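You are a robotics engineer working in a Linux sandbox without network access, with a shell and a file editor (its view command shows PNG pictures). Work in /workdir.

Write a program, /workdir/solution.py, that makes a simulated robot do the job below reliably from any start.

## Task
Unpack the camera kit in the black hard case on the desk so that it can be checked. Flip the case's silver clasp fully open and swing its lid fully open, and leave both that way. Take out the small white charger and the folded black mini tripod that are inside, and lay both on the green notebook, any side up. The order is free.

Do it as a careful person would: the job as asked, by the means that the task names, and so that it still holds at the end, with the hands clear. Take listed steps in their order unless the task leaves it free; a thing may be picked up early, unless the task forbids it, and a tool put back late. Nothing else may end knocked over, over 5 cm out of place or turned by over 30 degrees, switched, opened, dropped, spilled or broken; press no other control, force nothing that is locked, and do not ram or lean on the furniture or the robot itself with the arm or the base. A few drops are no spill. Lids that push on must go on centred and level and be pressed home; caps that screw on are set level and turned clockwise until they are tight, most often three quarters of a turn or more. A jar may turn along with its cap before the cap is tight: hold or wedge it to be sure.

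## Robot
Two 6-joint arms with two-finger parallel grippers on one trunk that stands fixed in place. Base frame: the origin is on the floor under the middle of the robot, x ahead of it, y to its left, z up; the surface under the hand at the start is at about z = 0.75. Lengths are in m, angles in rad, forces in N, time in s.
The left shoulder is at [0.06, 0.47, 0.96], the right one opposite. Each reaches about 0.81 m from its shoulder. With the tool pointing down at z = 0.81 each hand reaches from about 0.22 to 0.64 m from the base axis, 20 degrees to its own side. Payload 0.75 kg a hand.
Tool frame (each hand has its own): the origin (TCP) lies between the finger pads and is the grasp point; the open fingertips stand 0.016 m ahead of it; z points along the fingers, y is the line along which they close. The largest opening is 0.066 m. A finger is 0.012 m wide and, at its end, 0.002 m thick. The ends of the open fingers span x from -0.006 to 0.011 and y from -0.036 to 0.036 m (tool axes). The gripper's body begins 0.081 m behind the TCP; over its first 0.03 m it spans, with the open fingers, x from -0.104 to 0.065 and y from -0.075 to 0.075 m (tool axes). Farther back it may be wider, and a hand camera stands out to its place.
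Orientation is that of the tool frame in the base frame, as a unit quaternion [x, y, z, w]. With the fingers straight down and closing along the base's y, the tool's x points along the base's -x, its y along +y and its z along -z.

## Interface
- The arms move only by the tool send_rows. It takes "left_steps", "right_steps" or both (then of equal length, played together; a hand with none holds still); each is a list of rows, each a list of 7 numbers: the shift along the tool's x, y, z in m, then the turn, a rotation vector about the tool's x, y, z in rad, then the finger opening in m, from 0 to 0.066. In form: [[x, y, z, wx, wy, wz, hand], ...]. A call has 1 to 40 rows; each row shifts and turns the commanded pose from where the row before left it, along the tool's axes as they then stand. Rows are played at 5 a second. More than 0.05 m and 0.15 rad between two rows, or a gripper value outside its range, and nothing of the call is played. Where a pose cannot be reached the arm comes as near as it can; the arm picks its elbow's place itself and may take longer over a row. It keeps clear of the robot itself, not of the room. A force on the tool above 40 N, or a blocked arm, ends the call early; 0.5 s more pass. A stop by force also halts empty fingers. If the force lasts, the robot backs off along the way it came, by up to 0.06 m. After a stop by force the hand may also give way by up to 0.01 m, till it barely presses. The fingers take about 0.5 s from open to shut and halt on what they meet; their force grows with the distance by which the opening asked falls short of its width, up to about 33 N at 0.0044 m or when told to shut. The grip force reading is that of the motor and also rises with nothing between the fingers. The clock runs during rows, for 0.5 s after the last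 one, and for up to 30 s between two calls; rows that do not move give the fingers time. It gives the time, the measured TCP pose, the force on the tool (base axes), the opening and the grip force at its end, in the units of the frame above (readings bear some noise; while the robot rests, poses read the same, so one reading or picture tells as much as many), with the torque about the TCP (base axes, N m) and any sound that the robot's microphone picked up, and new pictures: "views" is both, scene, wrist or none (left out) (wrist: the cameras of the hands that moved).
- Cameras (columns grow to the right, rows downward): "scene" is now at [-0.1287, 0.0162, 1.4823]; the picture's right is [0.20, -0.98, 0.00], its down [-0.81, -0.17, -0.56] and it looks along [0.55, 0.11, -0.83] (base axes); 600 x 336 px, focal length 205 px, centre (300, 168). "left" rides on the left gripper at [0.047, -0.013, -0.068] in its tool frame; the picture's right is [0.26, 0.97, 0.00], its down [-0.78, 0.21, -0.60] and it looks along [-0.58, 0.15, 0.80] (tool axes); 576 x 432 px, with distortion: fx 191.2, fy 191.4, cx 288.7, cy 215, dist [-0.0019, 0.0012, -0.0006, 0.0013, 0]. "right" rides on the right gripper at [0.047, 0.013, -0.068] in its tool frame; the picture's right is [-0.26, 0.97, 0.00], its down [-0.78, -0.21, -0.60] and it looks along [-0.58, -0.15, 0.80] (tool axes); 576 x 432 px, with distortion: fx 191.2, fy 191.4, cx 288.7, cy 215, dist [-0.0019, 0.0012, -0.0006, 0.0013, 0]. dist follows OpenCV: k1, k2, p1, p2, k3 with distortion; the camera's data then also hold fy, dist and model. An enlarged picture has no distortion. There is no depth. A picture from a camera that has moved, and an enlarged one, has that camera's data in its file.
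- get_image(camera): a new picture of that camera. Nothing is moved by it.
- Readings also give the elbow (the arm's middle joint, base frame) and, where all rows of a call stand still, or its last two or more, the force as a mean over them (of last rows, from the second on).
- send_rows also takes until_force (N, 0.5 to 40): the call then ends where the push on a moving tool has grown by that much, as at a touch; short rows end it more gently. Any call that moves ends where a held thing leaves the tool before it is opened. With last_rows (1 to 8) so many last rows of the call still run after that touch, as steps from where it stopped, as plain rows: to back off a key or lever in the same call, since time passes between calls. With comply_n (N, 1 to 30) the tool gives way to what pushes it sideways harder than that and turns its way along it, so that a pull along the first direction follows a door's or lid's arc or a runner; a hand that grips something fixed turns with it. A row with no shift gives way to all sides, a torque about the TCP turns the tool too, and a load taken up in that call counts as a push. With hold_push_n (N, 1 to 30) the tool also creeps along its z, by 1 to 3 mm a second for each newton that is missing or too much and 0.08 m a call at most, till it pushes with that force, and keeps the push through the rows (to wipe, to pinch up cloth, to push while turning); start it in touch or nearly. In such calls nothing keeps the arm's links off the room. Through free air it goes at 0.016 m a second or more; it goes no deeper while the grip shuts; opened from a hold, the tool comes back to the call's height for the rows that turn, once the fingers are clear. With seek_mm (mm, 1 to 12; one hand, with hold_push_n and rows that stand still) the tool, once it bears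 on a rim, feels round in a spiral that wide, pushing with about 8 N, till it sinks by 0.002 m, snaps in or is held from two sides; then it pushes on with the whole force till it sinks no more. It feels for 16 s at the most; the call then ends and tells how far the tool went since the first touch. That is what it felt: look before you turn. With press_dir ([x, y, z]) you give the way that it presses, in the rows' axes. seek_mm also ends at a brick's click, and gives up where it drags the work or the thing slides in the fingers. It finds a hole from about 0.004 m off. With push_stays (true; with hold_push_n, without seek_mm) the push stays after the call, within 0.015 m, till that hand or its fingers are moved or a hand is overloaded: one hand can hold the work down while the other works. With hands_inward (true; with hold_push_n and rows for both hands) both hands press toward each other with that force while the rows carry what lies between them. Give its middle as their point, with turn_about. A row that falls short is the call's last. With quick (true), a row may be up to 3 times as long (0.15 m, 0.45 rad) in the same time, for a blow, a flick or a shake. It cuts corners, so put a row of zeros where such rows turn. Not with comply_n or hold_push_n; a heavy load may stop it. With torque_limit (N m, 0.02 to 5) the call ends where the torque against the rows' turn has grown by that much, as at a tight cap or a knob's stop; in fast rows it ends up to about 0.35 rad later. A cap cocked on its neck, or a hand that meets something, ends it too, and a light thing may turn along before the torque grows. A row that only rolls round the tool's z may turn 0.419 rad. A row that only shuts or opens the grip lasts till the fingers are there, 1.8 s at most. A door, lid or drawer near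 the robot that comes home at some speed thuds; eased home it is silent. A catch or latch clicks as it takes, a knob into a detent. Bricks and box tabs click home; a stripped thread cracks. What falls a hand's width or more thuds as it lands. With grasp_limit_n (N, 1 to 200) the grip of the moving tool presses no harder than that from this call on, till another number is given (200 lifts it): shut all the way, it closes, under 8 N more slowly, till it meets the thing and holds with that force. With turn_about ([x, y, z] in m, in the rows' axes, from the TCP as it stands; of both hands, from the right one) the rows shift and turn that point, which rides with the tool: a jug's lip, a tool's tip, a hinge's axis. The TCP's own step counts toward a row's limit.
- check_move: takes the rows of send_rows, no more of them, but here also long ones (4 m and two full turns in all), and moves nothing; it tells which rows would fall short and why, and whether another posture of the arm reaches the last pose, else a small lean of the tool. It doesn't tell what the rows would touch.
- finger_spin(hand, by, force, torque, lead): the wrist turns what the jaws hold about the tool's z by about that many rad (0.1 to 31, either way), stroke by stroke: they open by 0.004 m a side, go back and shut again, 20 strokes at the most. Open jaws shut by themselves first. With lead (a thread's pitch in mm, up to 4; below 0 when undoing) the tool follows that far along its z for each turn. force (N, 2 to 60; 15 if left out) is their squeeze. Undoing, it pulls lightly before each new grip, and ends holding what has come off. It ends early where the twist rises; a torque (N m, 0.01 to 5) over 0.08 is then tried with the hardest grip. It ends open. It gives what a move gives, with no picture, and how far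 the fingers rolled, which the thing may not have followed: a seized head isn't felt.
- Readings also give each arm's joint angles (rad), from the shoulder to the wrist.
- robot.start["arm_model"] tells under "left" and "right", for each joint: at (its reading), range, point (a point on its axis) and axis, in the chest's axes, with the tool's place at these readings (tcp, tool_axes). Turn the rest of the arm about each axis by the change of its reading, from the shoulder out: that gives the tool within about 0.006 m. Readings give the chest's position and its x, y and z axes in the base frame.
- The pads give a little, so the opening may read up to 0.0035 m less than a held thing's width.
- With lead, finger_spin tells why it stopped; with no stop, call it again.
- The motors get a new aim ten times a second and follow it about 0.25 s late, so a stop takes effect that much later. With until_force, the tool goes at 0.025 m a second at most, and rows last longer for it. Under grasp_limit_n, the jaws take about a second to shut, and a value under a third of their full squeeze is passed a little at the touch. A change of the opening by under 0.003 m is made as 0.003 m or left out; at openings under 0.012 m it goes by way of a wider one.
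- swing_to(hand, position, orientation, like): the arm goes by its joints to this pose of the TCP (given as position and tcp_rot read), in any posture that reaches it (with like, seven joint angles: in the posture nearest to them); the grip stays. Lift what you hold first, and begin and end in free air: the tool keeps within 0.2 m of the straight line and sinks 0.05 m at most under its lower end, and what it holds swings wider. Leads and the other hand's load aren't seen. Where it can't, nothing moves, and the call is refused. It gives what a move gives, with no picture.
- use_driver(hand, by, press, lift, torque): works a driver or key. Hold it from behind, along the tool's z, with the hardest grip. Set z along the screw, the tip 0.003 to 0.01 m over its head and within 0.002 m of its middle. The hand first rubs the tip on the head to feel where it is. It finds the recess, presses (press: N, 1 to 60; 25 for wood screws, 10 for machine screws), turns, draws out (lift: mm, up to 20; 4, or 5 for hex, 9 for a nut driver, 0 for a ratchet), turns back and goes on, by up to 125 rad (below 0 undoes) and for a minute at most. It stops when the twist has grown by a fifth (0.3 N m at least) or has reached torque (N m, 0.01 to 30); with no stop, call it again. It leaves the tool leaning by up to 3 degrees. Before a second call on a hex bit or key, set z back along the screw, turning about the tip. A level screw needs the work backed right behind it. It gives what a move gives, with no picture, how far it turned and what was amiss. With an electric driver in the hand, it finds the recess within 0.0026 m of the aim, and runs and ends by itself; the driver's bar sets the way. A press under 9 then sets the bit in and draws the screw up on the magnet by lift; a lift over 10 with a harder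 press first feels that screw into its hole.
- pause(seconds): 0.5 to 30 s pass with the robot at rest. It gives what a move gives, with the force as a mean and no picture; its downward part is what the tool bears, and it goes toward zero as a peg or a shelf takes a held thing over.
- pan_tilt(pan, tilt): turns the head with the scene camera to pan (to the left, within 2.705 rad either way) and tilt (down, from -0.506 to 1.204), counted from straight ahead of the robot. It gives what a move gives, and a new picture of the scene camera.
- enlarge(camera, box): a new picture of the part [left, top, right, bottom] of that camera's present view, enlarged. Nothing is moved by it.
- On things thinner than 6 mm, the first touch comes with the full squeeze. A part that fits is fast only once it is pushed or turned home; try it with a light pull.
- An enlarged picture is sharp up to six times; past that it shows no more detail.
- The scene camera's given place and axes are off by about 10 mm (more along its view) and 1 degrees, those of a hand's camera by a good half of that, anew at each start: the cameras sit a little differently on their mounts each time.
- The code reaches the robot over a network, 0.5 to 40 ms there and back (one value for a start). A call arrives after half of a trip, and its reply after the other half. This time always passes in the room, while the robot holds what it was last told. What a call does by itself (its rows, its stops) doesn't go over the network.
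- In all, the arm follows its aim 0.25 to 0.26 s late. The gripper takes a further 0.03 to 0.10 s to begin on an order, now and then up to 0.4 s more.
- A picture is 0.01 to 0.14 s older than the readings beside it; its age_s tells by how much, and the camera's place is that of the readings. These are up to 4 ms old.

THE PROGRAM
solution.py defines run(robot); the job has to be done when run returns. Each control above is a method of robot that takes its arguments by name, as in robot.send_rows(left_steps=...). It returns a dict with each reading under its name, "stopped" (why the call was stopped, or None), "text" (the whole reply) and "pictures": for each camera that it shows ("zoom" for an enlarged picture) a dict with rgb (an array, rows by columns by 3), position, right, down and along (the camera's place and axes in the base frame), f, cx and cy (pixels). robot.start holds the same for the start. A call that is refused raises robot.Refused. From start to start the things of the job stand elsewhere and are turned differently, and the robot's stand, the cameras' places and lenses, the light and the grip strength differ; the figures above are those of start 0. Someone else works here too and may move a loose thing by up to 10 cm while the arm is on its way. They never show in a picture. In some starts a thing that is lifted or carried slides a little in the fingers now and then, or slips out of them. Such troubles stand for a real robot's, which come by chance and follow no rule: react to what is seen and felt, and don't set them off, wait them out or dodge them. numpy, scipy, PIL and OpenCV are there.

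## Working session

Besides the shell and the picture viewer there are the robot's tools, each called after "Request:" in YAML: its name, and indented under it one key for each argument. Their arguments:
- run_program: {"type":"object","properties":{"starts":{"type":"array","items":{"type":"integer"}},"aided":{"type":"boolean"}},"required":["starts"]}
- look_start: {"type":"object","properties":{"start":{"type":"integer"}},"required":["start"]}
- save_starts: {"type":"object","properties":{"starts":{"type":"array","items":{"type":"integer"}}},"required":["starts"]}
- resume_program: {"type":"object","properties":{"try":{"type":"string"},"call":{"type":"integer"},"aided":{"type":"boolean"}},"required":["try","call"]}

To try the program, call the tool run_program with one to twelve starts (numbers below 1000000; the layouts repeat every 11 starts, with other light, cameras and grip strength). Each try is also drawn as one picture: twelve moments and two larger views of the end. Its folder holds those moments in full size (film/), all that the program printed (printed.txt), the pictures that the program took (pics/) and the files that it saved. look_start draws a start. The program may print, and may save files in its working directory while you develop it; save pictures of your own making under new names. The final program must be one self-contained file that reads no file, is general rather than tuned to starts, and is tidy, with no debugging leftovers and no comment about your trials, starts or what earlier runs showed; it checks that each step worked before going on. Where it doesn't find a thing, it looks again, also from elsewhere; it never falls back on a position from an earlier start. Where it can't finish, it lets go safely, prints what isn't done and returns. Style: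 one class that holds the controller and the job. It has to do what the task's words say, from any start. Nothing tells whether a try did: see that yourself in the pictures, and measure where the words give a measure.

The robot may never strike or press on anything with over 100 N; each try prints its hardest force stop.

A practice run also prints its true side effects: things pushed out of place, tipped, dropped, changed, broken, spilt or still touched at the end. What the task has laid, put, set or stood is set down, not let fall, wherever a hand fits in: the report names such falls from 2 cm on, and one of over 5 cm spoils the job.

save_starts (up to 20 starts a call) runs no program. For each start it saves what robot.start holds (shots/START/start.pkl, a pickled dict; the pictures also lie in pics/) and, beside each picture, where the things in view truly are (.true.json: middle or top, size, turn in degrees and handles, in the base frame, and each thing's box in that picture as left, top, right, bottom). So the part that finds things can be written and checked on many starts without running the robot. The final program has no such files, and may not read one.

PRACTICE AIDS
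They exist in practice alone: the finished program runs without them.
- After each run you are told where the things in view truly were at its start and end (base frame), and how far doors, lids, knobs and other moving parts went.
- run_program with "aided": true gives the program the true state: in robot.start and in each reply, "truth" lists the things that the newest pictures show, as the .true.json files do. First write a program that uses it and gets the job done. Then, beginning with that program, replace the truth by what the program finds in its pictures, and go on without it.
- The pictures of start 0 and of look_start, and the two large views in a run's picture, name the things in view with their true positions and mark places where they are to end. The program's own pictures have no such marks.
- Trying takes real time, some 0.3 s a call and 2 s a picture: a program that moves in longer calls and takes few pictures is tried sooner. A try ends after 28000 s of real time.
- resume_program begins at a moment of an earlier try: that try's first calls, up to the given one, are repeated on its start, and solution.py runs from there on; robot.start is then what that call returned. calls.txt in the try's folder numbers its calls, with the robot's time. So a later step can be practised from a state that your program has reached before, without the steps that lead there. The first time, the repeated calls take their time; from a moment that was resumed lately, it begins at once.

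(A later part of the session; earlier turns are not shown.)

```bash
cd /workdir; sed -n 420,760p src/core.py
```

```text
        """Points on the joint outline of convex parts, with the outward direction in the picture."""
        flat = [self.project(picture, part[:, :3]).astype(np.float32) for part in parts]
        hulls = [cv2.convexHull(pixels, returnPoints=False)[:, 0] for pixels in flat]
        points, normals = [], []
        for index in range(len(parts)) if only is None else only:
            ring = np.append(hulls[index], hulls[index][0])
            sides = np.diff(flat[index][ring], axis=0).astype(float)
            run = np.append(0, np.cumsum(np.linalg.norm(sides, axis=1)))
            at = np.linspace(0, run[-1], int(min(run[-1] / 3, 400)), endpoint=False)
            side = np.searchsorted(run, at, side="right") - 1
            share = ((at - run[side]) / np.diff(run)[side])[:, None]
            point = parts[index][ring[side]] * (1 - share) + parts[index][ring[side + 1]] * share
            normal = sides[side][:, ::-1] * [1, -1] / np.diff(run)[side, None]
            beyond = self.project(picture, point[:, :3]) + 2 * normal
            keep = self.sample(picture["free"], beyond) > 0
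            for other in set(range(len(parts))) - {index}:
                hull = flat[other][hulls[other]]
                keep &= np.array([cv2.pointPolygonTest(hull, pixel, False) < 0 for pixel in beyond.tolist()], bool)
            points.append(point[keep])
            normals.append(normal[keep])
        return np.vstack(points), np.vstack(normals)

    def edges(self, image, pixels, normals, reach):
        """Distance to, and height of, the steepest rise along each normal."""
        steps = np.arange(-reach - 1, reach + 1.1, 0.5)
        profile = self.sample(image, pixels[:, None] + steps[:, None] * normals[:, None])
        rise, steps = profile[:, 4:] - profile[:, :-4], steps[2:-2]
        peak = np.clip(np.argmax(rise * (1 - 0.4 * (steps / reach) ** 2), axis=1), 1, len(steps) - 2)
        before, top, after = (rise[np.arange(len(peak)), peak + k] for k in (-1, 0, 1))
        return steps[peak] + 0.25 * np.clip((before - after) / np.minimum(before - 2 * top + after, -1e-6), -2, 2), top

    def fit(self, picture, name, shape, doubt):
        """Fit the outline of the named thing to a picture.

        shape(x) gives its convex parts for the unknowns x, whose covariance is doubt.
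        Returns x, its new covariance and the share of the outline that the picture confirms.
        """
        image, root, size = self.evidence(picture, name), np.linalg.cholesky(doubt), len(doubt)

        def linearise(z):
            shapes = [shape(root @ (z + 0.01 * unit)) for unit in np.eye(size + 1, size, -1)]
            parts = [np.hstack(part) for part in zip(*shapes)]
            points, normals = self.outline(picture, parts, (0, 1) if name == "case" else None)
            pixels = self.project(picture, points.reshape(len(points), size + 1, 3))
            return pixels[:, 0], normals, 100 * (pixels[:, 1:] - pixels[:, :1])

        best = -np.inf, np.zeros(size), doubt, 0.0
        pixels, normals, slopes = linearise(np.zeros(size))
        if len(pixels) < 20:
            return best[1:]
        few = slice(None, None, len(pixels) // 80 + 1)
        draws = 1.2 * np.random.default_rng(0).normal(size=(5000, size))
        tried = pixels[few] + np.einsum("pji,tj->tpi", slopes[few], draws)
        smooth = cv2.GaussianBlur(image, (0, 0), 2.0)
        rise = self.sample(smooth, tried + 3 * normals[few]) - self.sample(smooth, tried - 3 * normals[few])
        for z in draws[np.argsort(-np.clip(rise, -0.05, 0.2).mean(1))[:4]]:
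            for reach in (3, 2, 2) if name == "tripod" else (8, 6, 4, 3, 2):
                pixels, normals, slopes = linearise(z)
                if len(pixels) < 20:
                    break
                distance, height = self.edges(image, pixels, normals, reach)
                across, trust = np.einsum("pi,pji->pj", normals, slopes), np.clip(height / 0.1, 0, 1)
                step = np.zeros(size)
                for _ in range(5):
                    weight = 0.25 * trust / (1 + ((distance - across @ step) / (0.3 * reach)) ** 2) ** 2
                    sureness = across.T @ (across * weight[:, None]) + np.eye(size)
                    step = np.linalg.solve(sureness, across.T @ (weight * distance) - z)
                z = z + step
            else:
                share = np.mean(trust * (np.abs(distance - across @ step) < 1.3))
                if share - 0.003 * z @ z > best[0]:
                    best = share - 0.003 * z @ z, root @ z, root @ np.linalg.inv(sureness) @ root.T, share
        return best[1:]

    def match(self, picture, name, xs, ys, level):
        """How well a loose thing's outline fits at each point of a level grid, and at which yaw."""
        above = {"position": 2 * Z, "right": X, "down": Y, "along": -Z, "f": 4000, "cx": 400, "cy": 400,
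                 "free": np.ones((800, 800))}
        points, normals = self.outline(above, self.thing_parts(name))
        few = np.linspace(0, len(points), 36, endpoint=False).astype(int)
        span = 0.01 if name == "notebook" else 0.005
        pairs = points[few, :2] + np.array([-span, span])[:, None, None] * normals[few]
        cell = xs[1] - xs[0]
        pad = int(np.linalg.norm(pairs, axis=2).max() / cell) + 2
        wide = [line[0] + cell * np.arange(-pad, len(line) + pad) for line in (xs, ys)]
        image, seen = (self.top_view(picture, layer, *wide, DESK + level + 0.7 * SIZE[name][2])
                       for layer in (self.evidence(picture, name), picture["free"]))
        image[seen < 1] = np.nan
        yaws = np.radians(np.arange(0, 360 if name == "tripod" else 180, 7.5))
        scores = np.zeros((len(yaws), len(xs), len(ys)), np.float32)
        for score, yaw in zip(scores, yaws):
            for ends in zip(*np.rint(pairs @ turn(Z * yaw)[:2, :2].T / cell).astype(int) + pad):
                inner, outer = (image[i:i + len(xs), j:j + len(ys)] for i, j in ends)
                rise = np.clip((outer - inner) / 0.15, -1, 1)
                score += np.where(np.isnan(rise), 0, rise)
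        return scores.max(0) / len(few), yaws[scores.argmax(0)]

    # ---------------------------------------------------------------- finding

    def calibrate(self, hand):
        """Find how the camera sits on its hand from where it sees the open fingers."""
        picture = dict(self.robot.get_image(camera=hand)["pictures"][hand])
        place, axes = self.reading(hand)
        mount = {key: axes.T @ picture[key] for key in ("right", "down", "along")}
        mount["position"] = axes.T @ (picture["position"] - place)
        picture.update(mount)
        opening = self.state[hand + "_opening"]
        roots = [np.vstack([finger[4:], longer[4:]])
                 for finger, longer in zip(self.fingers(opening, 0.028), self.fingers(opening, 0.05))]
        picture["free"] = self.free_pixels(picture, roots)
        offset, _, share = self.fit(picture, "fingers", lambda x: [part - x for part in self.fingers(opening, 0.04)],
                                    np.eye(3) * 0.0045 ** 2)
        mount["position"] = mount["position"] + offset
        self.mount[hand] = mount
        return share > 0.6

    def aim_head(self, pan):
        self.state = self.robot.pan_tilt(pan=pan, tilt=0.95)
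        self.scene = self.state["pictures"]["scene"]

    def search_case(self):
        """The spot where a colourless dark patch of the case's size has most coloured desk around it."""
        xs, ys = np.arange(0.08, 0.8, 0.005), np.arange(-0.5, 0.7, 0.005)
        rgb = self.top_view(self.scene, self.scene["rgb"], xs, ys, DESK + TOP / 2)
        light = rgb.mean(2)
        plain = (np.abs(rgb[..., 0] - rgb[..., 1]) < 0.25 * light + 3) & (light > 0) & (light < 2 * np.median(light))
        inner, ring, outer = (cv2.boxFilter(plain.astype(np.float32), -1, (n, n), normalize=False) for n in (31, 41, 49))
        score = inner / 31 ** 2 - (outer - ring) / (49 ** 2 - 41 ** 2)
        row, column = np.unravel_index(score.argmax(), score.shape)
        return np.array([xs[row], ys[column], 0, 0])

    def track_case(self, case, lid, spread, swing):
        """Fit the case's spot and its lid's angle near a guess in enlarged head pictures; returns whether it fits."""
        before = self.case, self.lid
        self.case, self.lid = case, lid
        for span, doubt in ((0.45, [spread, spread, 12 * spread, 0.012, swing]),
                            (0.3, [0.003, 0.003, 0.03, 0.015, swing / 4])):
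            middle, foot = put([[0, 0.03 * (lid > 60), 0.06 + 0.06 * (lid > 15)], [0, 0, 0]], self.case)
            picture = self.head_view(middle, span + 0.1 * (lid > 15))
            ray = (middle - picture["position"]) / np.linalg.norm(middle - picture["position"])

            def shape(x):
                return [(part - foot) @ turn(Z * x[2]).T + foot + x[3] * ray + [*x[:2], 0]
                        for part in self.case_parts(self.lid + x[4])]

            x, _, share = self.fit(picture, "case", shape, np.diag(doubt) ** 2)
            if share < 0.48:
                self.case, self.lid = before
                return False
            self.case, self.lid = self.case + [*x[:3], 0], self.lid + x[4]
        return True

    def find_case(self):
        """Find the case, shut or open, near where it was, else anywhere on the desk, turning the head if need be."""
        lids = [(0, 0.1), (LID_OPEN, 8)][::1 if self.lid < 60 else -1]
        if self.case is not None and any(self.track_case(self.case, lid, 0.008, swing) for lid, swing in lids):
            return
        for pan in (0.0, 0.35, -0.35):
            self.aim_head(pan)
            guess = self.search_case()
            for (lid, swing), back in product(lids, (0, 0.04, 0.08)):
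                if self.track_case(guess - [0, back, 0, 0], lid, 0.02, swing):
                    return
        raise RuntimeError("the case is not to be seen")

    def register(self, hand, slid=0.001):
        """Correct the hand's pose by its camera's view of the case, which may have slid so far.

        Returns the picture and whether the case fitted.
        """
        picture = self.hand_view(hand)
        place, axes = self.pose(hand)
        before, before_axes = self.sighted[hand]
        change = np.linalg.norm(rotvec(axes @ before_axes.T)) + np.linalg.norm(place - before)
        drift = min(change, 0.7) * np.array([0.009] * 3 + [0.06] * 3) + [slid, slid, 0.001, 0.005, 0.005, 5 * slid]
        parts = self.case_parts(self.lid)
        x, doubt, share = self.fit(picture, "case", lambda x: [(part - place - x[:3]) @ turn(x[3:]) + place
                                                               for part in parts],
                                   self.doubt[hand] + np.diag(drift ** 2))
        if share < 0.5:
            return picture, False
        self.shift[hand], self.twist[hand] = self.shift[hand] + x[:3], turn(x[3:]) @ self.twist[hand]
        self.doubt[hand], self.sighted[hand] = doubt, self.pose(hand)
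        picture.update({key: turn(x[3:]) @ picture[key] for key in ("right", "down", "along")})
        picture["position"] = place + x[:3] + turn(x[3:]) @ (picture["position"] - place)
        return picture, True

    def sight(self, hand, tips, axes):
        """Register a hand from viewpoints by the case; returns whether the case fitted from any of them."""
        slid = 0.008
        for tip in tips:
            self.move(hand, [self.at_case(tip, axes)])
            if self.register(hand, slid)[1]:
                slid = 0.001
        return slid < 0.008

    def measure_clasp(self):
        """Read the clasp's angle off the slope of its plate's edges in an enlarged head picture."""
        picture = self.head_view(put(PIVOT, self.case), 0.24)
        image = self.evidence(picture, "clasp")
        edges = np.array([[(side * width, -0.003, z) for side in (-1, 1) for z in np.linspace(0.006, 0.022, 9)]
                          for width in (0.0118, 0.0142)])
        slips = np.array([[(x, y, 0)] for x in np.linspace(-0.004, 0.004, 17) for y in (-0.003, 0, 0.003)])
        angles, scores = np.arange(0, 111, 2), []
        for angle in angles:
            points = put(edges[:, None] @ spin(X, angle).T + PIVOT + slips, self.case)
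            inner, outer = self.sample(image, self.project(picture, points))
            scores.append(np.sqrt(np.maximum(outer - inner, 0)).mean(1).max())
        self.clasp = angles[np.argmax(scores)] if max(scores) > 0.2 else 0

    def notice(self, picture, name, around, reach=0.14):
        """Look for a loose thing within reach of a spot, or in the case if that is None; notes it if it is there."""
        inside = around is None
        if inside:
            around, reach = self.case, 0.09
            free = 1 - self.free_pixels(picture, [put(self.slab(HALF, CORNER, [(RIM, 0.009)]), self.case)])
        else:
            free = self.free_pixels(picture, self.case_parts(self.lid))
        picture = {**picture, "free": picture["free"] * free}
        xs, ys = (middle + np.arange(-reach, reach, 0.0025) for middle in around[:2])
        scores, yaws = self.match(picture, name, xs, ys, FLOOR if inside else around[3])
        if inside:
            spots = np.stack(np.broadcast_arrays(xs[:, None], ys[None], yaws), -1)
            scores[outside(local(self.footprint(name, spots), self.case), HALF).max(-1) > 0.002] = 0
        parts, best, found = self.thing_parts(name), 0.25, None
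        for _ in range(3):
            row, column = np.unravel_index(scores.argmax(), scores.shape)
            coarse, spot = scores[row, column], np.array([xs[row], ys[column], yaws[row, column], 0])
            if coarse < max(best, 0.35):
                break
            scores[np.hypot(xs[:, None] - xs[row], ys - ys[column]) < SIZE[name][0]] = 0
            if name in ITEMS:
                spot[3] = self.level_at(spot)
            for quarter in range(2 if name == "charger" else 1):
                guess = spot + [0, 0, quarter * np.pi / 2, 0]
                x, _, share = self.fit(picture, name, lambda x: [put(part, guess + [*x, 0]) for part in parts],
                                       np.diag([0.004, 0.004, 0.08]) ** 2)
                if share * coarse > best:
                    best, found = share * coarse, guess + [*x, 0]
        if found is not None:
            self.spot[name] = found
        return found is not None

    def find_notebook(self):
        """Find the notebook near where it was, else anywhere in reach, turning the head if need be."""
        guesses = [np.array([0.38, y, 0, 0]) for y in (-0.2, 0.3)]
        for pan in (None, -0.35, 0.35):
            if pan is not None:
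                self.aim_head(pan)
            for guess in [self.spot["notebook"]] * ("notebook" in self.spot) + guesses if "notebook" in self.spot else guesses:
                if self.notice(self.head_view(put([0, 0, 0], guess), 0.5), "notebook", guess, 0.26):
                    return
        raise RuntimeError("the notebook is not to be seen")

    def map_desk(self):
        """A function that tells how far points are from all but bare desk top."""
        picture = self.head_view(np.array([0.35, 0, DESK]), 0.5)
        xs, ys = np.arange(0.1, 0.6, 0.004), np.arange(-0.4, 0.4, 0.004)
        red, green, _ = np.moveaxis(self.top_view(picture, picture["rgb"], xs, ys, DESK), 2, 0)
        wood = red > 1.12 * green + 3
        bare = cv2.medianBlur((wood & (red > 0.62 * np.median(red[wood]))).astype(np.uint8), 3)
        room = distance_transform_edt(np.pad(bare[1:-1, 1:-1], 1)) * 0.004
        return lambda points: self.sample(room, (points[..., 1::-1] - [ys[0], xs[0]]) / 0.004)

    def hunt(self, name):
        """Look for an item with a hand's camera: in the case and around it, then around where it was last."""
        for around in [self.case] + [self.spot[name]] * (name in self.spot) if name in self.spot else [self.case]:
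            hand = max(HANDS, key=lambda hand: self.spare(hand, around))
            self.park(HANDS[hand == "left"])
            for offset in ([0.01, -0.01, 0.21], [-0.04, 0.02, 0.17], [0.08, 0, 0.2]):
                pose = np.array([*around[:2], DESK]) + offset, DOWN
                if not self.reaches(hand, [pose]):
                    continue
                self.move(hand, [pose])
                picture, fitted = self.register(hand, slid=0.008)
                if fitted and self.notice(picture, name, None) or self.notice(picture, name, around, 0.2):
                    return
        raise RuntimeError(f"the {name} is not to be seen")

    # ---------------------------------------------------------- clasp and lid

    def clasp_attitude(self):
        """The steepest attitude in which the right hand reaches the clasp."""
        for tilt in (30, 40, 50):
            axes = spin(X, tilt) @ DOWN
            if self.reaches("right", [self.at_case(PIVOT + offset, axes) for offset in ([0.02, -0.02, 0.1], 0.02 * Y)]):
                return axes
        raise RuntimeError("the clasp is out of reach")

    def sight_clasp(self, axes):
        """Register the right hand over the clasp and shut its fingers."""
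        self.set_grip("right", WIDE)
        fitted = self.sight("right", PIVOT + [[-0.01, -0.04, 0.1], [0.015, -0.035, 0.075]], axes)
        self.set_grip("right", 0)
        return fitted

    def press_clasp(self, axes):
        """Go in behind the freed clasp's hook and press the clasp down on its stop."""
        self.move("right", [self.at_case(PIVOT + [0, -0.007, 0.04], axes)])
        path = PIVOT + [[0, -0.008, 0.02], [0, -0.013, 0.01], [0, -0.018, 0], [0, -0.019, -0.013]]
        self.stroke("right", [self.at_case(tip, axes) for tip in path], step=0.004)

    def leave_clasp(self, axes):
        self.stroke("right", [self.at_case(PIVOT + tip, axes) for tip in ([0, -0.018, 0.025], [0, -0.04, 0.06])])

    def open_clasp(self, attempt):
        """Press on the clasp's top, draw it outward until it snaps free, then fold it down."""
        axes = self.clasp_attitude()
        if self.clasp < 30:
            if not self.sight_clasp(axes):
                raise RuntimeError("the right hand does not see the case")
            top = PIVOT + [0, -0.0065, 0.028]
            self.move("right", [self.at_case(top + 0.012 * Z, axes)])
            path = top - min(0.009 + 0.002 * attempt, 0.015) * Z + [[0, 0, 0], [0, -0.008, -0.004], [0, -0.018, -0.008]]
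            self.stroke("right", [self.at_case(tip, axes) for tip in path], step=0.003)
            self.stroke("right", [self.at_case(top + [0, -0.02, 0.02], axes)])
            self.clasp = CLASP_OPEN / 2
        if not self.sight_clasp(axes):
            raise RuntimeError("the right hand does not see the case")
        self.press_clasp(axes)
        self.leave_clasp(axes)
        self.clasp = CLASP_OPEN

    def lift_lid(self, angle, push):
        """Put the right hand's lower finger under the lid's lip and raise it along its arc."""
        axes = spin(X, 60) @ DOWN
        under = np.array([0, -HALF[1], RIM - 0.005])
        middle = axes @ Y * WIDE / 2
        if not self.sight("right", under + middle + [[0.01, -0.04, 0.04], [0, -0.035, 0.004]], axes):
            raise RuntimeError("the right hand does not see the case")
        self.move("right", [self.at_case(under + middle + [0, -0.016, 0.001], axes)])
        arc = [self.at_case(HINGE + middle + spin(X, -a) @ (under - HINGE + push * Y), axes)
               for a in np.linspace(0, angle, 12)]
        self.stroke("right", arc[:1], step=0.004)
        self.stroke("right", arc[1:])

    def fork(self, angle, back=0.0):
        """The left hand's pose with the lid's near side between its open fingers, or drawn back from it."""
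        lid = spin(X, -angle)
        along = lid @ spin(Z, np.interp(angle, [45, 110], [25, 70])) @ X
        tip = HINGE + lid @ [0.028 - HALF[0], -0.135, (TOP - RIM) / 2]
```

```bash
cd /workdir; sed -n 760,1003p src/core.py; cat src/dev.py; tail -n +150 runs/016_start0/log.txt
```

```text
        tip = HINGE + lid @ [0.028 - HALF[0], -0.135, (TOP - RIM) / 2]
        return self.at_case(tip - back * along, frame(along, lid @ Z))

    def sweep(self, start, end):
        return [self.fork(angle) for angle in np.linspace(start, end, int((end - start) / 5) + 2)]

    def open_lid(self, attempt):
        """The right hand lifts the lid; the left one takes it over and swings it open while the right holds the case."""
        if not self.sight("left", [[0, 0, 0.2], [-0.03, 0, 0.16]], DOWN):
            raise RuntimeError("the left hand does not see the case")
        self.park("left")
        self.lift_lid(33, push=0.001 + 0.002 * attempt)
        if not self.track_case(self.case, 28, 0.008, 8) or self.lid < 20:
            raise RuntimeError("the lid did not come up")
        place, axes = self.fork(self.lid, back=0.085)
        self.move("left", [(place + [0, 0.06, 0.13], axes), (place, axes)])
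        self.stroke("left", [self.fork(self.lid)], step=0.012)
        self.stroke("left", self.sweep(self.lid, 52), step=0.01)
        place, axes = self.pose("right")
        self.stroke("right", [(place - 0.08 * turn(Z * self.case[2]) @ Y, axes)], step=0.035)
        self.stroke("left", self.sweep(52, 72), step=0.01)
        self.lid = 66
        axes = self.clasp_attitude()
        self.sight_clasp(axes)
        self.press_clasp(axes)
        self.stroke("left", self.sweep(72, min(119 + 3 * attempt, 125)))
        self.lid = LID_OPEN
        self.stroke("left", [self.fork(LID_OPEN), self.fork(LID_OPEN, back=0.1)], step=0.012)
        self.leave_clasp(axes)

    # ------------------------------------------------------------------ items

    @staticmethod
    def grasp_pose(name, spot, grasp, lean=0.0, back=0.0):
        """The tool pose for a grasp of an item at a spot, leaning along the jaws' travel and drawn back from it."""
        axes = turn(Z * (spot[2] + grasp["quarter"] * np.pi / 2)) @ DOWN @ spin(X, lean) @ spin(Y, grasp["pitch"])
        middle = put([grasp["slide"], 0, SIZE[name][2] / 2], spot)
        return middle + axes @ ((grasp["bite"] - back) * Z - TIP), axes

    def plan_grasp(self, hand, name):
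        """The grasp in reach that leaves the fingers most room, with a liking for upright ones and the present attitude."""
        spot, (length, width, height) = self.spot[name], SIZE[name]
        rod, inside, now = name == "tripod", self.in_case(spot), self.pose(hand)[1]
        options = []
        for quarter, lean, pitch, slide, gap in product(
                (0, 2) if rod else range(4), range(-18, 19, 6) if rod else (0,), range(-16, 17, 8),
                (0, 0.012) if rod else (0,), (0.004, 0.007, 0.011, 0.015)):
            opening = min(2 * ((length if quarter % 2 else width) + gap), WIDE)
            # On the charger's ends one finger stands between the pins, where it cannot go as deep.
            bite = 0.002 if quarter % 2 else height / 2 - 0.004 - opening / 2 * abs(np.sin(np.radians(lean)))
            grasp = dict(quarter=quarter, lean=lean, pitch=pitch, slide=slide, bite=bite, opening=opening)
            place, axes = self.grasp_pose(name, spot, grasp, lean)
            room = min(self.clearance(self.skin(opening) @ axes.T + place, name, inside), gap)
            cost = 1e-4 * (abs(lean) + abs(pitch)) + 0.1 * slide + 0.002 * np.linalg.norm(rotvec(axes @ now.T))
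            options.append((room + 0.4 * bite - cost, grasp))
        for _, grasp in sorted(options, key=lambda option: -option[0]):
            if self.reaches(hand, [self.grasp_pose(name, spot, grasp, grasp["lean"], back) for back in (0.13, -0.01)]):
                return grasp
        return None

    def plan_rest(self, hand, name, grasp, desk):
        """The best spot in reach for a held item: on the notebook, else on bare desk in the other hand's reach."""
        book, now = self.spot["notebook"], self.pose(hand)
        spots = np.array(list(product(np.arange(0.2, 0.56, 0.01), np.arange(-0.5, 0.5, 0.01),
                                      np.radians(np.arange(0, 360, 15)), [0.0])))
        spots = spots[self.spare(hand, spots) > 0]
        on_book = self.room_on_notebook(name, spots)
        spots[on_book > 0, 3] = SIZE["notebook"][2]
        feet = self.footprint(name, spots)
        relay = np.minimum(desk(feet).min(-1), self.spare(HANDS[hand == "left"], spots) + 0.025)
        rooms = np.array([np.where(on_book > 0, on_book, relay), self.spare(hand, spots) + 0.012,
                          self.clearance(feet, name, False) - 0.004])
        heading = np.arctan2(-now[1][0, 1], now[1][1, 1]) - grasp["quarter"] * np.pi / 2
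        cost = np.exp(-rooms / 0.012).sum(0) + 0.02 * (1 - np.cos(spots[:, 2] - heading)) + 10 * (on_book <= 0)
        cost += 0.2 * np.linalg.norm(spots[:, :2] - now[0][:2], axis=1)
        if not self.laid - {name}:
            cost += 8 * (on_book > 0) * np.maximum(0.045 - np.linalg.norm(spots[:, :2] - book[:2], axis=1), 0)
        cost[rooms.min(0) < 0.012] = np.inf
        for index in np.argsort(cost)[:min(np.isfinite(cost).sum(), 4000)]:
            place, axes = self.grasp_pose(name, spots[index], grasp)
            if (self.clearance(self.skin(0.05) @ axes.T + place, name, False) > 0.006
                    and self.reaches(hand, [(place + CARRY * Z, axes), (place - 0.01 * Z, axes)])):
                return spots[index]
        raise RuntimeError(f"there is no room for the {name}")

    def holds(self, hand):
        return self.grip[hand] == 0 and self.state[hand + "_opening"] > 0.012

    def pick(self, hand, name):
        """Look at an item twice on the way down to it, and shut the fingers on it."""
        grasp = self.plan_grasp(hand, name)
        for back, slid in ((0.17, 0.008), (0.11, 0.001)):
            if grasp is None:
                break
            pose = self.grasp_pose(name, self.spot[name], grasp, grasp["lean"], back)
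            if back > 0.13 and not self.reaches(hand, [pose]):
                continue
            self.move(hand, [pose])
            self.set_grip(hand, WIDE)
            picture, fitted = self.register(hand, slid)
            inside = self.in_case(self.spot[name])
            if inside and not fitted or not self.notice(picture, name, None if inside else self.spot[name]):
                raise RuntimeError(f"the {hand} hand does not see the {name}")
            for other in set(ITEMS) - self.in_sight - {name}:
                self.notice(picture, other, None)
            grasp = self.plan_grasp(hand, name)
        if grasp is None:
            raise RuntimeError(f"the {name} is out of reach")
        self.set_grip(hand, grasp["opening"])
        poses = [self.grasp_pose(name, self.spot[name], grasp, grasp["lean"], back) for back in (0.1, 0.025, 0)]
        self.move(hand, poses[:2], step=0.012)
        self.stroke(hand, poses[2:], step=0.005)
        self.laid.discard(name)
        self.set_grip(hand, 0)
        self.held = hand, name, grasp
        if not self.holds(hand):
            raise RuntimeError(f"the fingers missed the {name}")
        return grasp

    def set_down(self, spot):
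        """Lower the held item onto a spot until it presses lightly, open the fingers and rise."""
        hand, name, grasp = self.held
        place, axes = self.grasp_pose(name, spot, grasp)
        self.move(hand, [(place + 0.02 * Z, axes)], step=0.012)
        self.stroke(hand, [(place - 0.005 * Z, axes)], step=0.004)
        if not self.holds(hand):
            raise RuntimeError(f"the {name} slipped out")
        self.set_grip(hand, min(self.state[hand + "_opening"] + 0.014, WIDE))
        self.held, self.spot[name] = None, spot
        self.stroke(hand, [self.grasp_pose(name, spot, grasp, back=back) for back in (0.03, 0.11)], step=0.012)

    def unpack(self, name):
        """Take an item from where it is to the notebook, or to where the other hand can take it on."""
        desk = self.map_desk()
        if name not in self.in_sight:
            self.hunt(name)
        hand = max(HANDS, key=lambda hand: self.spare(hand, self.spot["notebook"]))
        if self.spare(hand, self.spot[name]) < (0.02 if self.in_case(self.spot[name]) else -0.04):
            hand = HANDS[hand == "left"]
        self.park(HANDS[hand == "left"])
        grasp = self.pick(hand, name)
        if abs(grasp["lean"]) > 6 and self.in_case(self.spot[name]):
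            # A grasp along a wall is shallow, so it only serves to bring the item to the middle.
            self.set_down(np.array([*self.case[:2], self.spot[name][2], FLOOR]))
            grasp = self.pick(hand, name)
        place, axes = self.grasp_pose(name, self.spot[name], grasp, grasp["lean"], back=0.03)
        self.stroke(hand, [(place, axes)], step=0.006)
        place, axes = self.grasp_pose(name, self.spot[name], grasp)
        self.move(hand, [(place + CARRY * Z, axes)], step=0.015)
        for _ in range(3):
            rest = self.plan_rest(hand, name, grasp, desk)
            place, axes = self.grasp_pose(name, rest, grasp)
            self.move(hand, [(place + CARRY * Z, axes)], step=0.02)
            if not self.holds(hand):
                raise RuntimeError(f"the {name} slipped out")
            if not self.check_notebook(hand):
                break
        self.set_down(rest)
        if rest[3] > 0:
            self.laid.add(name)

    def check_notebook(self, hand):
        """Look again at the notebook and at what is on it; returns whether it is not where it was thought to be."""
        before, picture = self.spot["notebook"], self.hand_view(hand)
        if not self.notice(picture, "notebook", before):
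            return False
        moved = self.spot["notebook"][:2] - before[:2]
        for other in self.laid:
            self.spot[other] = self.spot[other] + [*moved, 0, 0]
            self.notice(picture, other, self.spot[other], 0.06)
        return np.linalg.norm(moved) > 0.005 or abs(np.sin(self.spot["notebook"][2] - before[2])) > 0.1

    # -------------------------------------------------------------------- job

    def let_go(self):
        """Put back what is held, draw both hands clear and drop the correction of their poses."""
        if self.held:
            hand, name, grasp = self.held
            if self.holds(hand):
                place, axes = self.grasp_pose(name, self.spot[name], grasp)
                if np.linalg.norm((place - self.pose(hand)[0])[:2]) > 0.03:
                    self.move(hand, [(self.pose(hand)[0] * [1, 1, 0] + (place[2] + CARRY) * Z, self.pose(hand)[1]),
                                     (place + CARRY * Z, axes)], step=0.02)
                self.set_down(self.spot[name])
            else:
                self.spot[name] = np.array([*self.pose(hand)[0][:2], 0, 0])
            self.held = None
        for hand in set(HANDS) - self.parked:
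            place, axes = self.pose(hand)
            pose = place - 0.09 * axes[:, 2], axes
            if place[2] < 1.03 and self.reaches(hand, [pose]):
                self.stroke(hand, [pose], step=0.015)
            self.forget(hand)

    def inspect(self):
        """With both hands clear, look at everything and note what is left to do."""
        for hand in HANDS:
            self.park(hand)
        self.find_case()
        self.measure_clasp()
        self.find_notebook()
        self.in_sight = {name for name in ITEMS if name in self.spot and not (
            self.in_case(self.spot[name]) and self.spot[name][3] == FLOOR) and self.notice(
            self.head_view(put([0, 0, 0], self.spot[name]), 0.32), name, self.spot[name])}
        self.laid = {name for name in self.laid if name not in self.in_sight
                     or self.room_on_notebook(name, self.spot[name]) > 0.002}
        done = {"clasp": self.clasp >= CLASP_OPEN - 12, "lid": self.lid >= LID_OPEN - 7,
                **{name: name in self.laid & self.in_sight for name in ITEMS}}
        self.undone = [step for step in done if not done[step]]

    def work(self):
        for hand in HANDS:
            self.park(hand)
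            self.calibrate(hand)
        tries = {"clasp": 0, "lid": 0, "charger": 0, "tripod": 0}
        limit = {"clasp": 5, "lid": 4, "charger": 8, "tripod": 8}
        while True:
            self.inspect()
            ready = {"clasp": True, "lid": self.clasp > 60 and self.lid < 15, **dict.fromkeys(ITEMS, self.lid > 100)}
            step = next((step for step in self.undone if ready[step] and tries[step] < limit[step]), None)
            if step is None:
                return
            try:
                if step in ITEMS:
                    self.unpack(step)
                elif step == "clasp":
                    self.open_clasp(tries[step])
                else:
                    self.open_lid(tries[step])
            except (RuntimeError, self.robot.Refused) as trouble:
                print(f"{step}: {trouble}")
                self.let_go()
            tries[step] += 1

    def run(self):
        try:
            self.work()
        except (RuntimeError, self.robot.Refused) as trouble:
            print(f"giving up: {trouble}")
        print("not done: " + ", ".join(self.undone) if self.undone else "done")


def run(robot):
    Unpacker(robot).run()


import pickle, sys, traceback
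np.set_printoptions(suppress=True, linewidth=200, precision=1)
LOG = open('log.txt', 'w')


def log(*a):
    print(*a, file=LOG, flush=True)


class Dev(Unpacker):
    n = 0
    keep = []

    def tell(self, what):
        if 'truth' not in self.robot.start:
            log('##', what, 't', self.state['time'])
            return
        r = self.robot.enlarge(camera='scene', box=[0, 0, 600, 336])
        t = {t['name']: t for t in r.get('truth', [])}
        log('##', what, 't', self.state['time'], [(k[-7:], v.get('now'), v['centre'], v.get('yaw'), v.get('tilt')) for k, v in t.items() if 'case' in k or 'char' in k or 'mini' in k or 'note' in k])
        return t

    def draw(self, picture, parts, name):
        im = (255 * (picture['rgb'] / 255) ** 0.7).astype(np.uint8)
        pts, nor = self.outline(picture, parts)
        for u, v in self.project(picture, pts):
            cv2.circle(im, (int(round(u)), int(round(v))), 0, (0, 255, 255), -1)
        Dev.n += 1
        cv2.putText(im, f'{Dev.n} {name}', (4, 28), 0, 0.5, (255, 255, 0))
        cv2.imwrite(f'v{Dev.n:03d}.jpg', im[..., ::-1])

    def fit(self, picture, name, shape, doubt):
        x, d, share = super().fit(picture, name, shape, doubt)
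        who = sys._getframe(1).f_code.co_name
        if who == 'notice':
            self.out.append('%.2f' % share)
        else:
            log(f'  v{Dev.n+1:03d}', who, 'x', x * 1000, 'sd', np.sqrt(np.diag(d)) * 1000, 'share %.2f' % share)
            self.draw(picture, shape(x), f'{who} {share:.2f}')
        return x, d, share

    def match(self, *a):
        r = super().match(*a)
        self.out.append('m%.2f' % r[0].max())
        return r

    def notice(self, picture, name, around, reach=0.14):
        self.out = []
        self.keep.append(('notice', Dev.n + 1, picture, name, around, reach, self.case.copy(), self.lid, self.clasp, dict(self.spot)))
        ok = super().notice(picture, name, around, reach)
        s = self.spot.get(name)
        log(f'  v{Dev.n+1:03d} notice', sys._getframe(1).f_code.co_name, name, 'inside' if around is None else '', ok and (s * [1000, 1000, 57.3, 1000]), ' '.join(self.out))
        self.draw(picture, [put(p, s) for p in self.thing_parts(name)] if ok else self.case_parts(self.lid), f'{name} {ok}')
        return ok

    def register(self, hand, slid=0.001):
        p = super().register(hand, slid)
        log('   ', hand, 'shift', self.shift[hand] * 1000, 'twist', np.degrees(rotvec(self.twist[hand])))
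        return p

    def report(self, hand, poses, who):
        p, R = self.pose(hand)
        s = [l for l in self.state['text'].split('\n') if 'sound' in l or 'hear' in l]
        log('  ', who, hand, 'err', (p - poses[-1][0]) * 1000, 'F', self.state[hand + '_force'], 'open', self.state[hand + '_opening'], 'q', self.joints(hand)[[3, 5, 6]], s or '')

    def move(self, hand, poses, step=0.035):
        super().move(hand, poses, step)
        self.report(hand, poses, 'move ' + sys._getframe(1).f_code.co_name)

    def stroke(self, hand, poses, step=0.008):
        super().stroke(hand, poses, step)
        who = sys._getframe(1).f_code.co_name
        if who != 'move':
            self.report(hand, poses, 'stroke ' + who)

    def drive(self, hand, path, rest=2):
        try:
            super().drive(hand, path, rest)
        except RuntimeError:
            log('STOP', self.state['text'][:500])
            raise
        extra = [l for l in self.state['text'].split('\n') if 'reach' in l or 'sound' in l or 'hear' in l or 'short' in l]
        if extra:
            log('TEXT', extra)

    def plan_grasp(self, hand, name):
        g = super().plan_grasp(hand, name)
        if g:
            place, axes = self.grasp_pose(name, self.spot[name], g, g['lean'])
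            log('  grasp', hand, {k: round(float(v), 4) for k, v in g.items()}, 'clear %.4f' % self.clearance(self.skin(g['opening']) @ axes.T + place, name, self.in_case(self.spot[name])))
        return g

    def plan_rest(self, hand, name, grasp, desk):
        s = super().plan_rest(hand, name, grasp, desk)
        log('  rest', hand, s * [1000, 1000, 57.3, 1000], 'book %.3f desk %.3f spare %.3f %.3f' % (self.room_on_notebook(name, s), desk(self.footprint(name, s)).min(), self.spare('left', s), self.spare('right', s)))
        return s

    def pick(self, hand, name):
        g = super().pick(hand, name)
        log('  picked', self.state[hand + '_opening'], self.state[hand + '_gripper_force'])
        self.draw(self.hand_view(hand), self.case_parts(self.lid), 'picked')
        return g

    def let_go(self):
        log('TROUBLE', traceback.format_exc()[-400:])
        super().let_go()

    def inspect(self):
        super().inspect()
        log('inspect', self.undone, 'case', self.case * [1000, 1000, 57.3, 0], 'lid %.1f' % self.lid, 'clasp', self.clasp,
            {n: round(float(self.room_on_notebook(n, self.spot[n])), 3) for n in self.in_sight})
        self.tell('inspect')

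    def run(self):
        try:
            super().run()
        except Exception:
            log(traceback.format_exc())
            print(traceback.format_exc()[-400:])
        finally:
            pickle.dump(self.keep, open('data.pkl', 'wb'))


def run(robot):
    Dev(robot).run()
    left shift [12.8  2.8 -0.5] twist [ 5.4 -1.3 -3.8]
  v055 notice pick tripod inside [398.6  82.6  89.    4. ] m0.73 0.66 0.32
  grasp left {'quarter': 0.0, 'lean': 18.0, 'pitch': 0.0, 'slide': 0.0, 'bite': 0.0036, 'opening': 0.032} clear -0.0006
   move pick left err [ 0.3  0.2 -0.4] F [-8.9, 13.7, 3.0] open 0.0318 q [1.6 0.7 2.8] 
   stroke pick left err [-0.1  0.1  1.6] F [-10.8, 13.2, 8.5] open 0.0318 q [1.6 0.7 2.8] 
  picked 0.0215 33.0
   move set_down left err [ 0.8 -0.6 -0.6] F [12.6, -15.2, -6.4] open 0.0211 q [1.6 0.9 2.4] 
   stroke set_down left err [ 3.7 -1.5  9.3] F [0.3, -1.1, 13.9] open 0.0211 q [1.6 0.9 2.4] 
   stroke set_down left err [ 2.5 -0.2  0.7] F [-0.4, 2.2, -9.2] open 0.0352 q [1.5 1.1 2.5] 
  grasp left {'quarter': 0.0, 'lean': 0.0, 'pitch': -8.0, 'slide': 0.0, 'bite': 0.0085, 'opening': 0.038} clear 0.0063
   move pick left err [ 0.5 -0.8  0.1] F [14.2, -17.7, 1.1] open 0.0352 q [1.2 1.5 2.5] 
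  v057 register x [-2.3  1.2 -1.1 -8.6  3.6  3.5] sd [0.7 0.5 0.5 3.1 5.3 3.4] share 0.91
    left shift [10.5  3.9 -1.6] twist [ 4.9 -1.1 -3.6]
  v058 notice pick tripod inside [372.1 103.7  87.1   4. ] m0.73 0.40
  grasp left {'quarter': 0.0, 'lean': 0.0, 'pitch': -8.0, 'slide': 0.0, 'bite': 0.0085, 'opening': 0.032} clear 0.0056
   move pick left err [0.8 1.3 2. ] F [-1.7, 1.7, -3.4] open 0.0659 q [1.3 1.3 2.5] 
  v059 register x [ 0.  -0.1  1.1 -2.9  4.2 -9.9] sd [0.3 0.6 0.3 3.3 4.3 2.6] share 0.81
    left shift [10.6  3.8 -0.5] twist [ 4.7 -0.9 -4.2]
  v060 notice pick tripod inside [370.4  98.8  89.    4. ] m0.70 0.38
  grasp left {'quarter': 0.0, 'lean': 0.0, 'pitch': -8.0, 'slide': 0.0, 'bite': 0.0085, 'opening': 0.038} clear 0.0050
   move pick left err [ 0.4  1.5 -0.6] F [2.6, -4.7, 4.9] open 0.0381 q [1.4 1.1 2.5] 
   stroke pick left err [ 0.8  1.6 -0.8] F [3.7, -4.6, 4.1] open 0.0381 q [1.4 1.  2.5] 
  picked 0.0204 33.2
   stroke unpack left err [ 0.   3.5 -6.1] F [-2.2, 2.4, -9.4] open 0.0204 q [1.4 1.1 2.5] 
   move unpack left err [-0.1  1.6 -1. ] F [-2.3, 1.4, -9.0] open 0.0204 q [1.3 1.3 2.5] 
  rest left [260. -40.  90.   0.] book -0.253 desk 0.028 spare 0.048 0.122
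   move unpack left err [ 0.2 -0.8 -1.9] F [10.3, -24.6, 0.2] open 0.0204 q [0.8 1.5 2.9] 
  v062 notice check_notebook notebook  False m0.09
   move set_down left err [-0.7  0.5  0.4] F [-4.7, 13.0, -4.6] open 0.0204 q [1.  1.3 2.9] 
   stroke set_down left err [-0.5 -0.6  6.4] F [-0.5, 0.9, 11.0] open 0.0204 q [1.  1.3 2.9] 
   stroke set_down left err [ 3.6 -0.5 -1.3] F [-11.2, 31.8, -3.4] open 0.034 q [0.7 1.6 2.9] 
   stroke park left err [ 3.7 -5.8  4. ] F [9.2, -17.4, 7.0] open 0.034 q [1.2 1.8 2.7] 
  v063 track_case x [   0.6   -1.     4.9   -9.  -807. ] sd [  0.6   0.8   7.    3.2 664.3] share 0.89
  v064 track_case x [   0.2    0.3   -2.8  -10.2 -312.8] sd [  0.4   0.5   4.5   2.  390.5] share 0.81
  v065 notice find_notebook notebook  [ 329.2 -309.4    1.9    0. ] m1.00 0.71
  v066 notice inspect charger  [ 369.5 -296.1   92.    13. ] m1.00 0.67 0.50
  v067 notice inspect tripod  [262.4 -40.8  89.    0. ] m0.77 0.67
inspect ['tripod'] case [368.4 101.9   0.6   0. ] lid 113.9 clasp 98 {'charger': 0.045, 'tripod': -0.252}
## inspect t 299.1 [('e clasp', 100.0, [0.364, -0.009, 0.808], None, None), ('ase lid', 115.0, [0.36, 0.258, 0.909], None, None), ('charger', None, [0.367, -0.301, 0.775], -82.0, 0), ('otebook', None, [0.327, -0.307, 0.756], -88.0, 0), (' tripod', None, [0.262, -0.072, 0.762], -88.0, 20)]
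  grasp right {'quarter': 2.0, 'lean': 0.0, 'pitch': 0.0, 'slide': 0.0, 'bite': 0.0085, 'opening': 0.054} clear 0.0234
   move pick right err [-0.8 -0.5  1.4] F [4.1, 8.4, -1.0] open 0.0659 q [1.4 1.4 2.7] 
  v068 register x [0. 0. 0. 0. 0. 0.] sd [14.6 14.4  7.7 48.2 48.  82.7] share 0.00
    right shift [ 4.5 -0.7  1.8] twist [ 0.1  0.7 -3. ]
  v069 notice pick tripod  [258.6 -40.9  88.    0. ] m0.92 0.42 0.22 0.24
  grasp right {'quarter': 2.0, 'lean': 0.0, 'pitch': 0.0, 'slide': 0.0, 'bite': 0.0085, 'opening': 0.054} clear 0.0255
   move pick right err [-0.7 -0.1  1.1] F [5.3, 8.9, -1.6] open 0.0659 q [1.5 1.2 2.7] 
  v070 register x [0. 0. 0. 0. 0. 0.] sd [ 7.9  7.4  7.7 48.2 48.  48.3] share 0.00
    right shift [ 4.5 -0.7  1.8] twist [ 0.1  0.7 -3. ]
  v071 notice pick tripod  [262.  -41.7  85.6   0. ] m0.87 0.39 0.34 0.37
  grasp right {'quarter': 2.0, 'lean': 0.0, 'pitch': 0.0, 'slide': 0.0, 'bite': 0.0085, 'opening': 0.054} clear 0.0220
   move pick right err [ 0.7 -0.7 -0.8] F [-2.3, -4.0, -6.3] open 0.054 q [1.5 1.  2.7] 
   stroke pick right err [1.6 0.1 0.3] F [2.4, 2.8, 6.3] open 0.054 q [1.5 0.9 2.7] 
  picked 0.0241 32.5
   stroke unpack right err [ 2.1  0.7 -3.3] F [-0.4, -1.8, -9.5] open 0.0241 q [1.5 1.  2.7] 
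   move unpack right err [0.3 0.2 0.8] F [8.8, 18.8, -2.1] open 0.0241 q [1.5 1.2 2.7] 
  rest right [ 280. -310.   90.   13.] book 0.018 desk 0.000 spare -0.216 0.326
   move unpack right err [-2.3 -2.1 -2.2] F [-6.6, -4.7, 0.9] open 0.0233 q [2.3 1.  2.2] 
  v073 notice check_notebook notebook  [ 350.2 -279.7   92.1    0. ] m0.42 0.60
  v074 notice check_notebook charger  [ 366.6 -294.5   97.6   13. ] m1.00 0.76 0.48
  rest right [ 350. -210.  180.   13.] book 0.017 desk 0.000 spare -0.144 0.208
   move unpack right err [-0.5 -0.9 -1.2] F [3.5, 1.6, -5.9] open 0.0229 q [1.8 1.1 0.7] 
  v075 notice check_notebook notebook  [ 328.  -309.8    2.8    0. ] m0.47 0.62
  v076 notice check_notebook charger  False m0.77 0.16 0.22 0.10 0.08
  rest right [ 260. -310.   90.   13.] book 0.016 desk 0.000 spare -0.211 0.342
   move unpack right err [-0.  -1.1 -1.3] F [0.7, 1.3, 5.8] open 0.0233 q [2.4 0.9 2.2] 
  v077 notice check_notebook notebook  [ 323.5 -307.7    1.9    0. ] m0.54 0.49
  v078 notice check_notebook charger  [ 366.5 -294.5   97.3   13. ] m1.00 0.72 0.54
   move set_down right err [-0.2 -1.5 -0.7] F [2.4, 1.7, 5.7] open 0.0229 q [2.5 0.6 2.2] 
   stroke set_down right err [ 0.4 -0.8  3.8] F [-0.7, -1.3, 30.4] open 0.0229 q [2.5 0.5 2.2] 
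   stroke set_down right err [ 0.7 -0.3  0.9] F [1.1, 2.1, -8.0] open 0.037 q [2.4 0.9 2.2] 
   stroke park right err [ 2.4 -0.7  0.4] F [1.2, 0.8, -8.5] open 0.037 q [1.9 1.6 2. ] 
  v079 track_case x [    0.2     0.      1.3    -9.5 -1032.8] sd [  0.6   0.7   7.6   3.1 639.4] share 0.90
  v080 track_case x [  -0.1    0.    -1.1  -10.6 -111.3] sd [  0.4   0.4   4.7   1.9 382.1] share 0.80
  v081 notice find_notebook notebook  [ 329.3 -309.4    1.9    0. ] m1.00 0.71
  v082 notice inspect charger  [ 369.  -295.7   92.    13. ] m1.00 0.45 0.70
  v083 notice inspect tripod  [ 257.2 -311.2   96.8   13. ] m0.91 0.73
inspect [] case [368.5 101.9   0.6   0. ] lid 113.9 clasp 94 {'charger': 0.044, 'tripod': 0.016}
## inspect t 362.3 [('e clasp', 100.0, [0.364, -0.009, 0.808], None, None), ('ase lid', 115.0, [0.36, 0.258, 0.909], None, None), ('charger', None, [0.367, -0.301, 0.775], -82.0, 0), ('otebook', None, [0.327, -0.307, 0.756], -88.0, 0), (' tripod', None, [0.264, -0.341, 0.775], -81.0, 20)]
```

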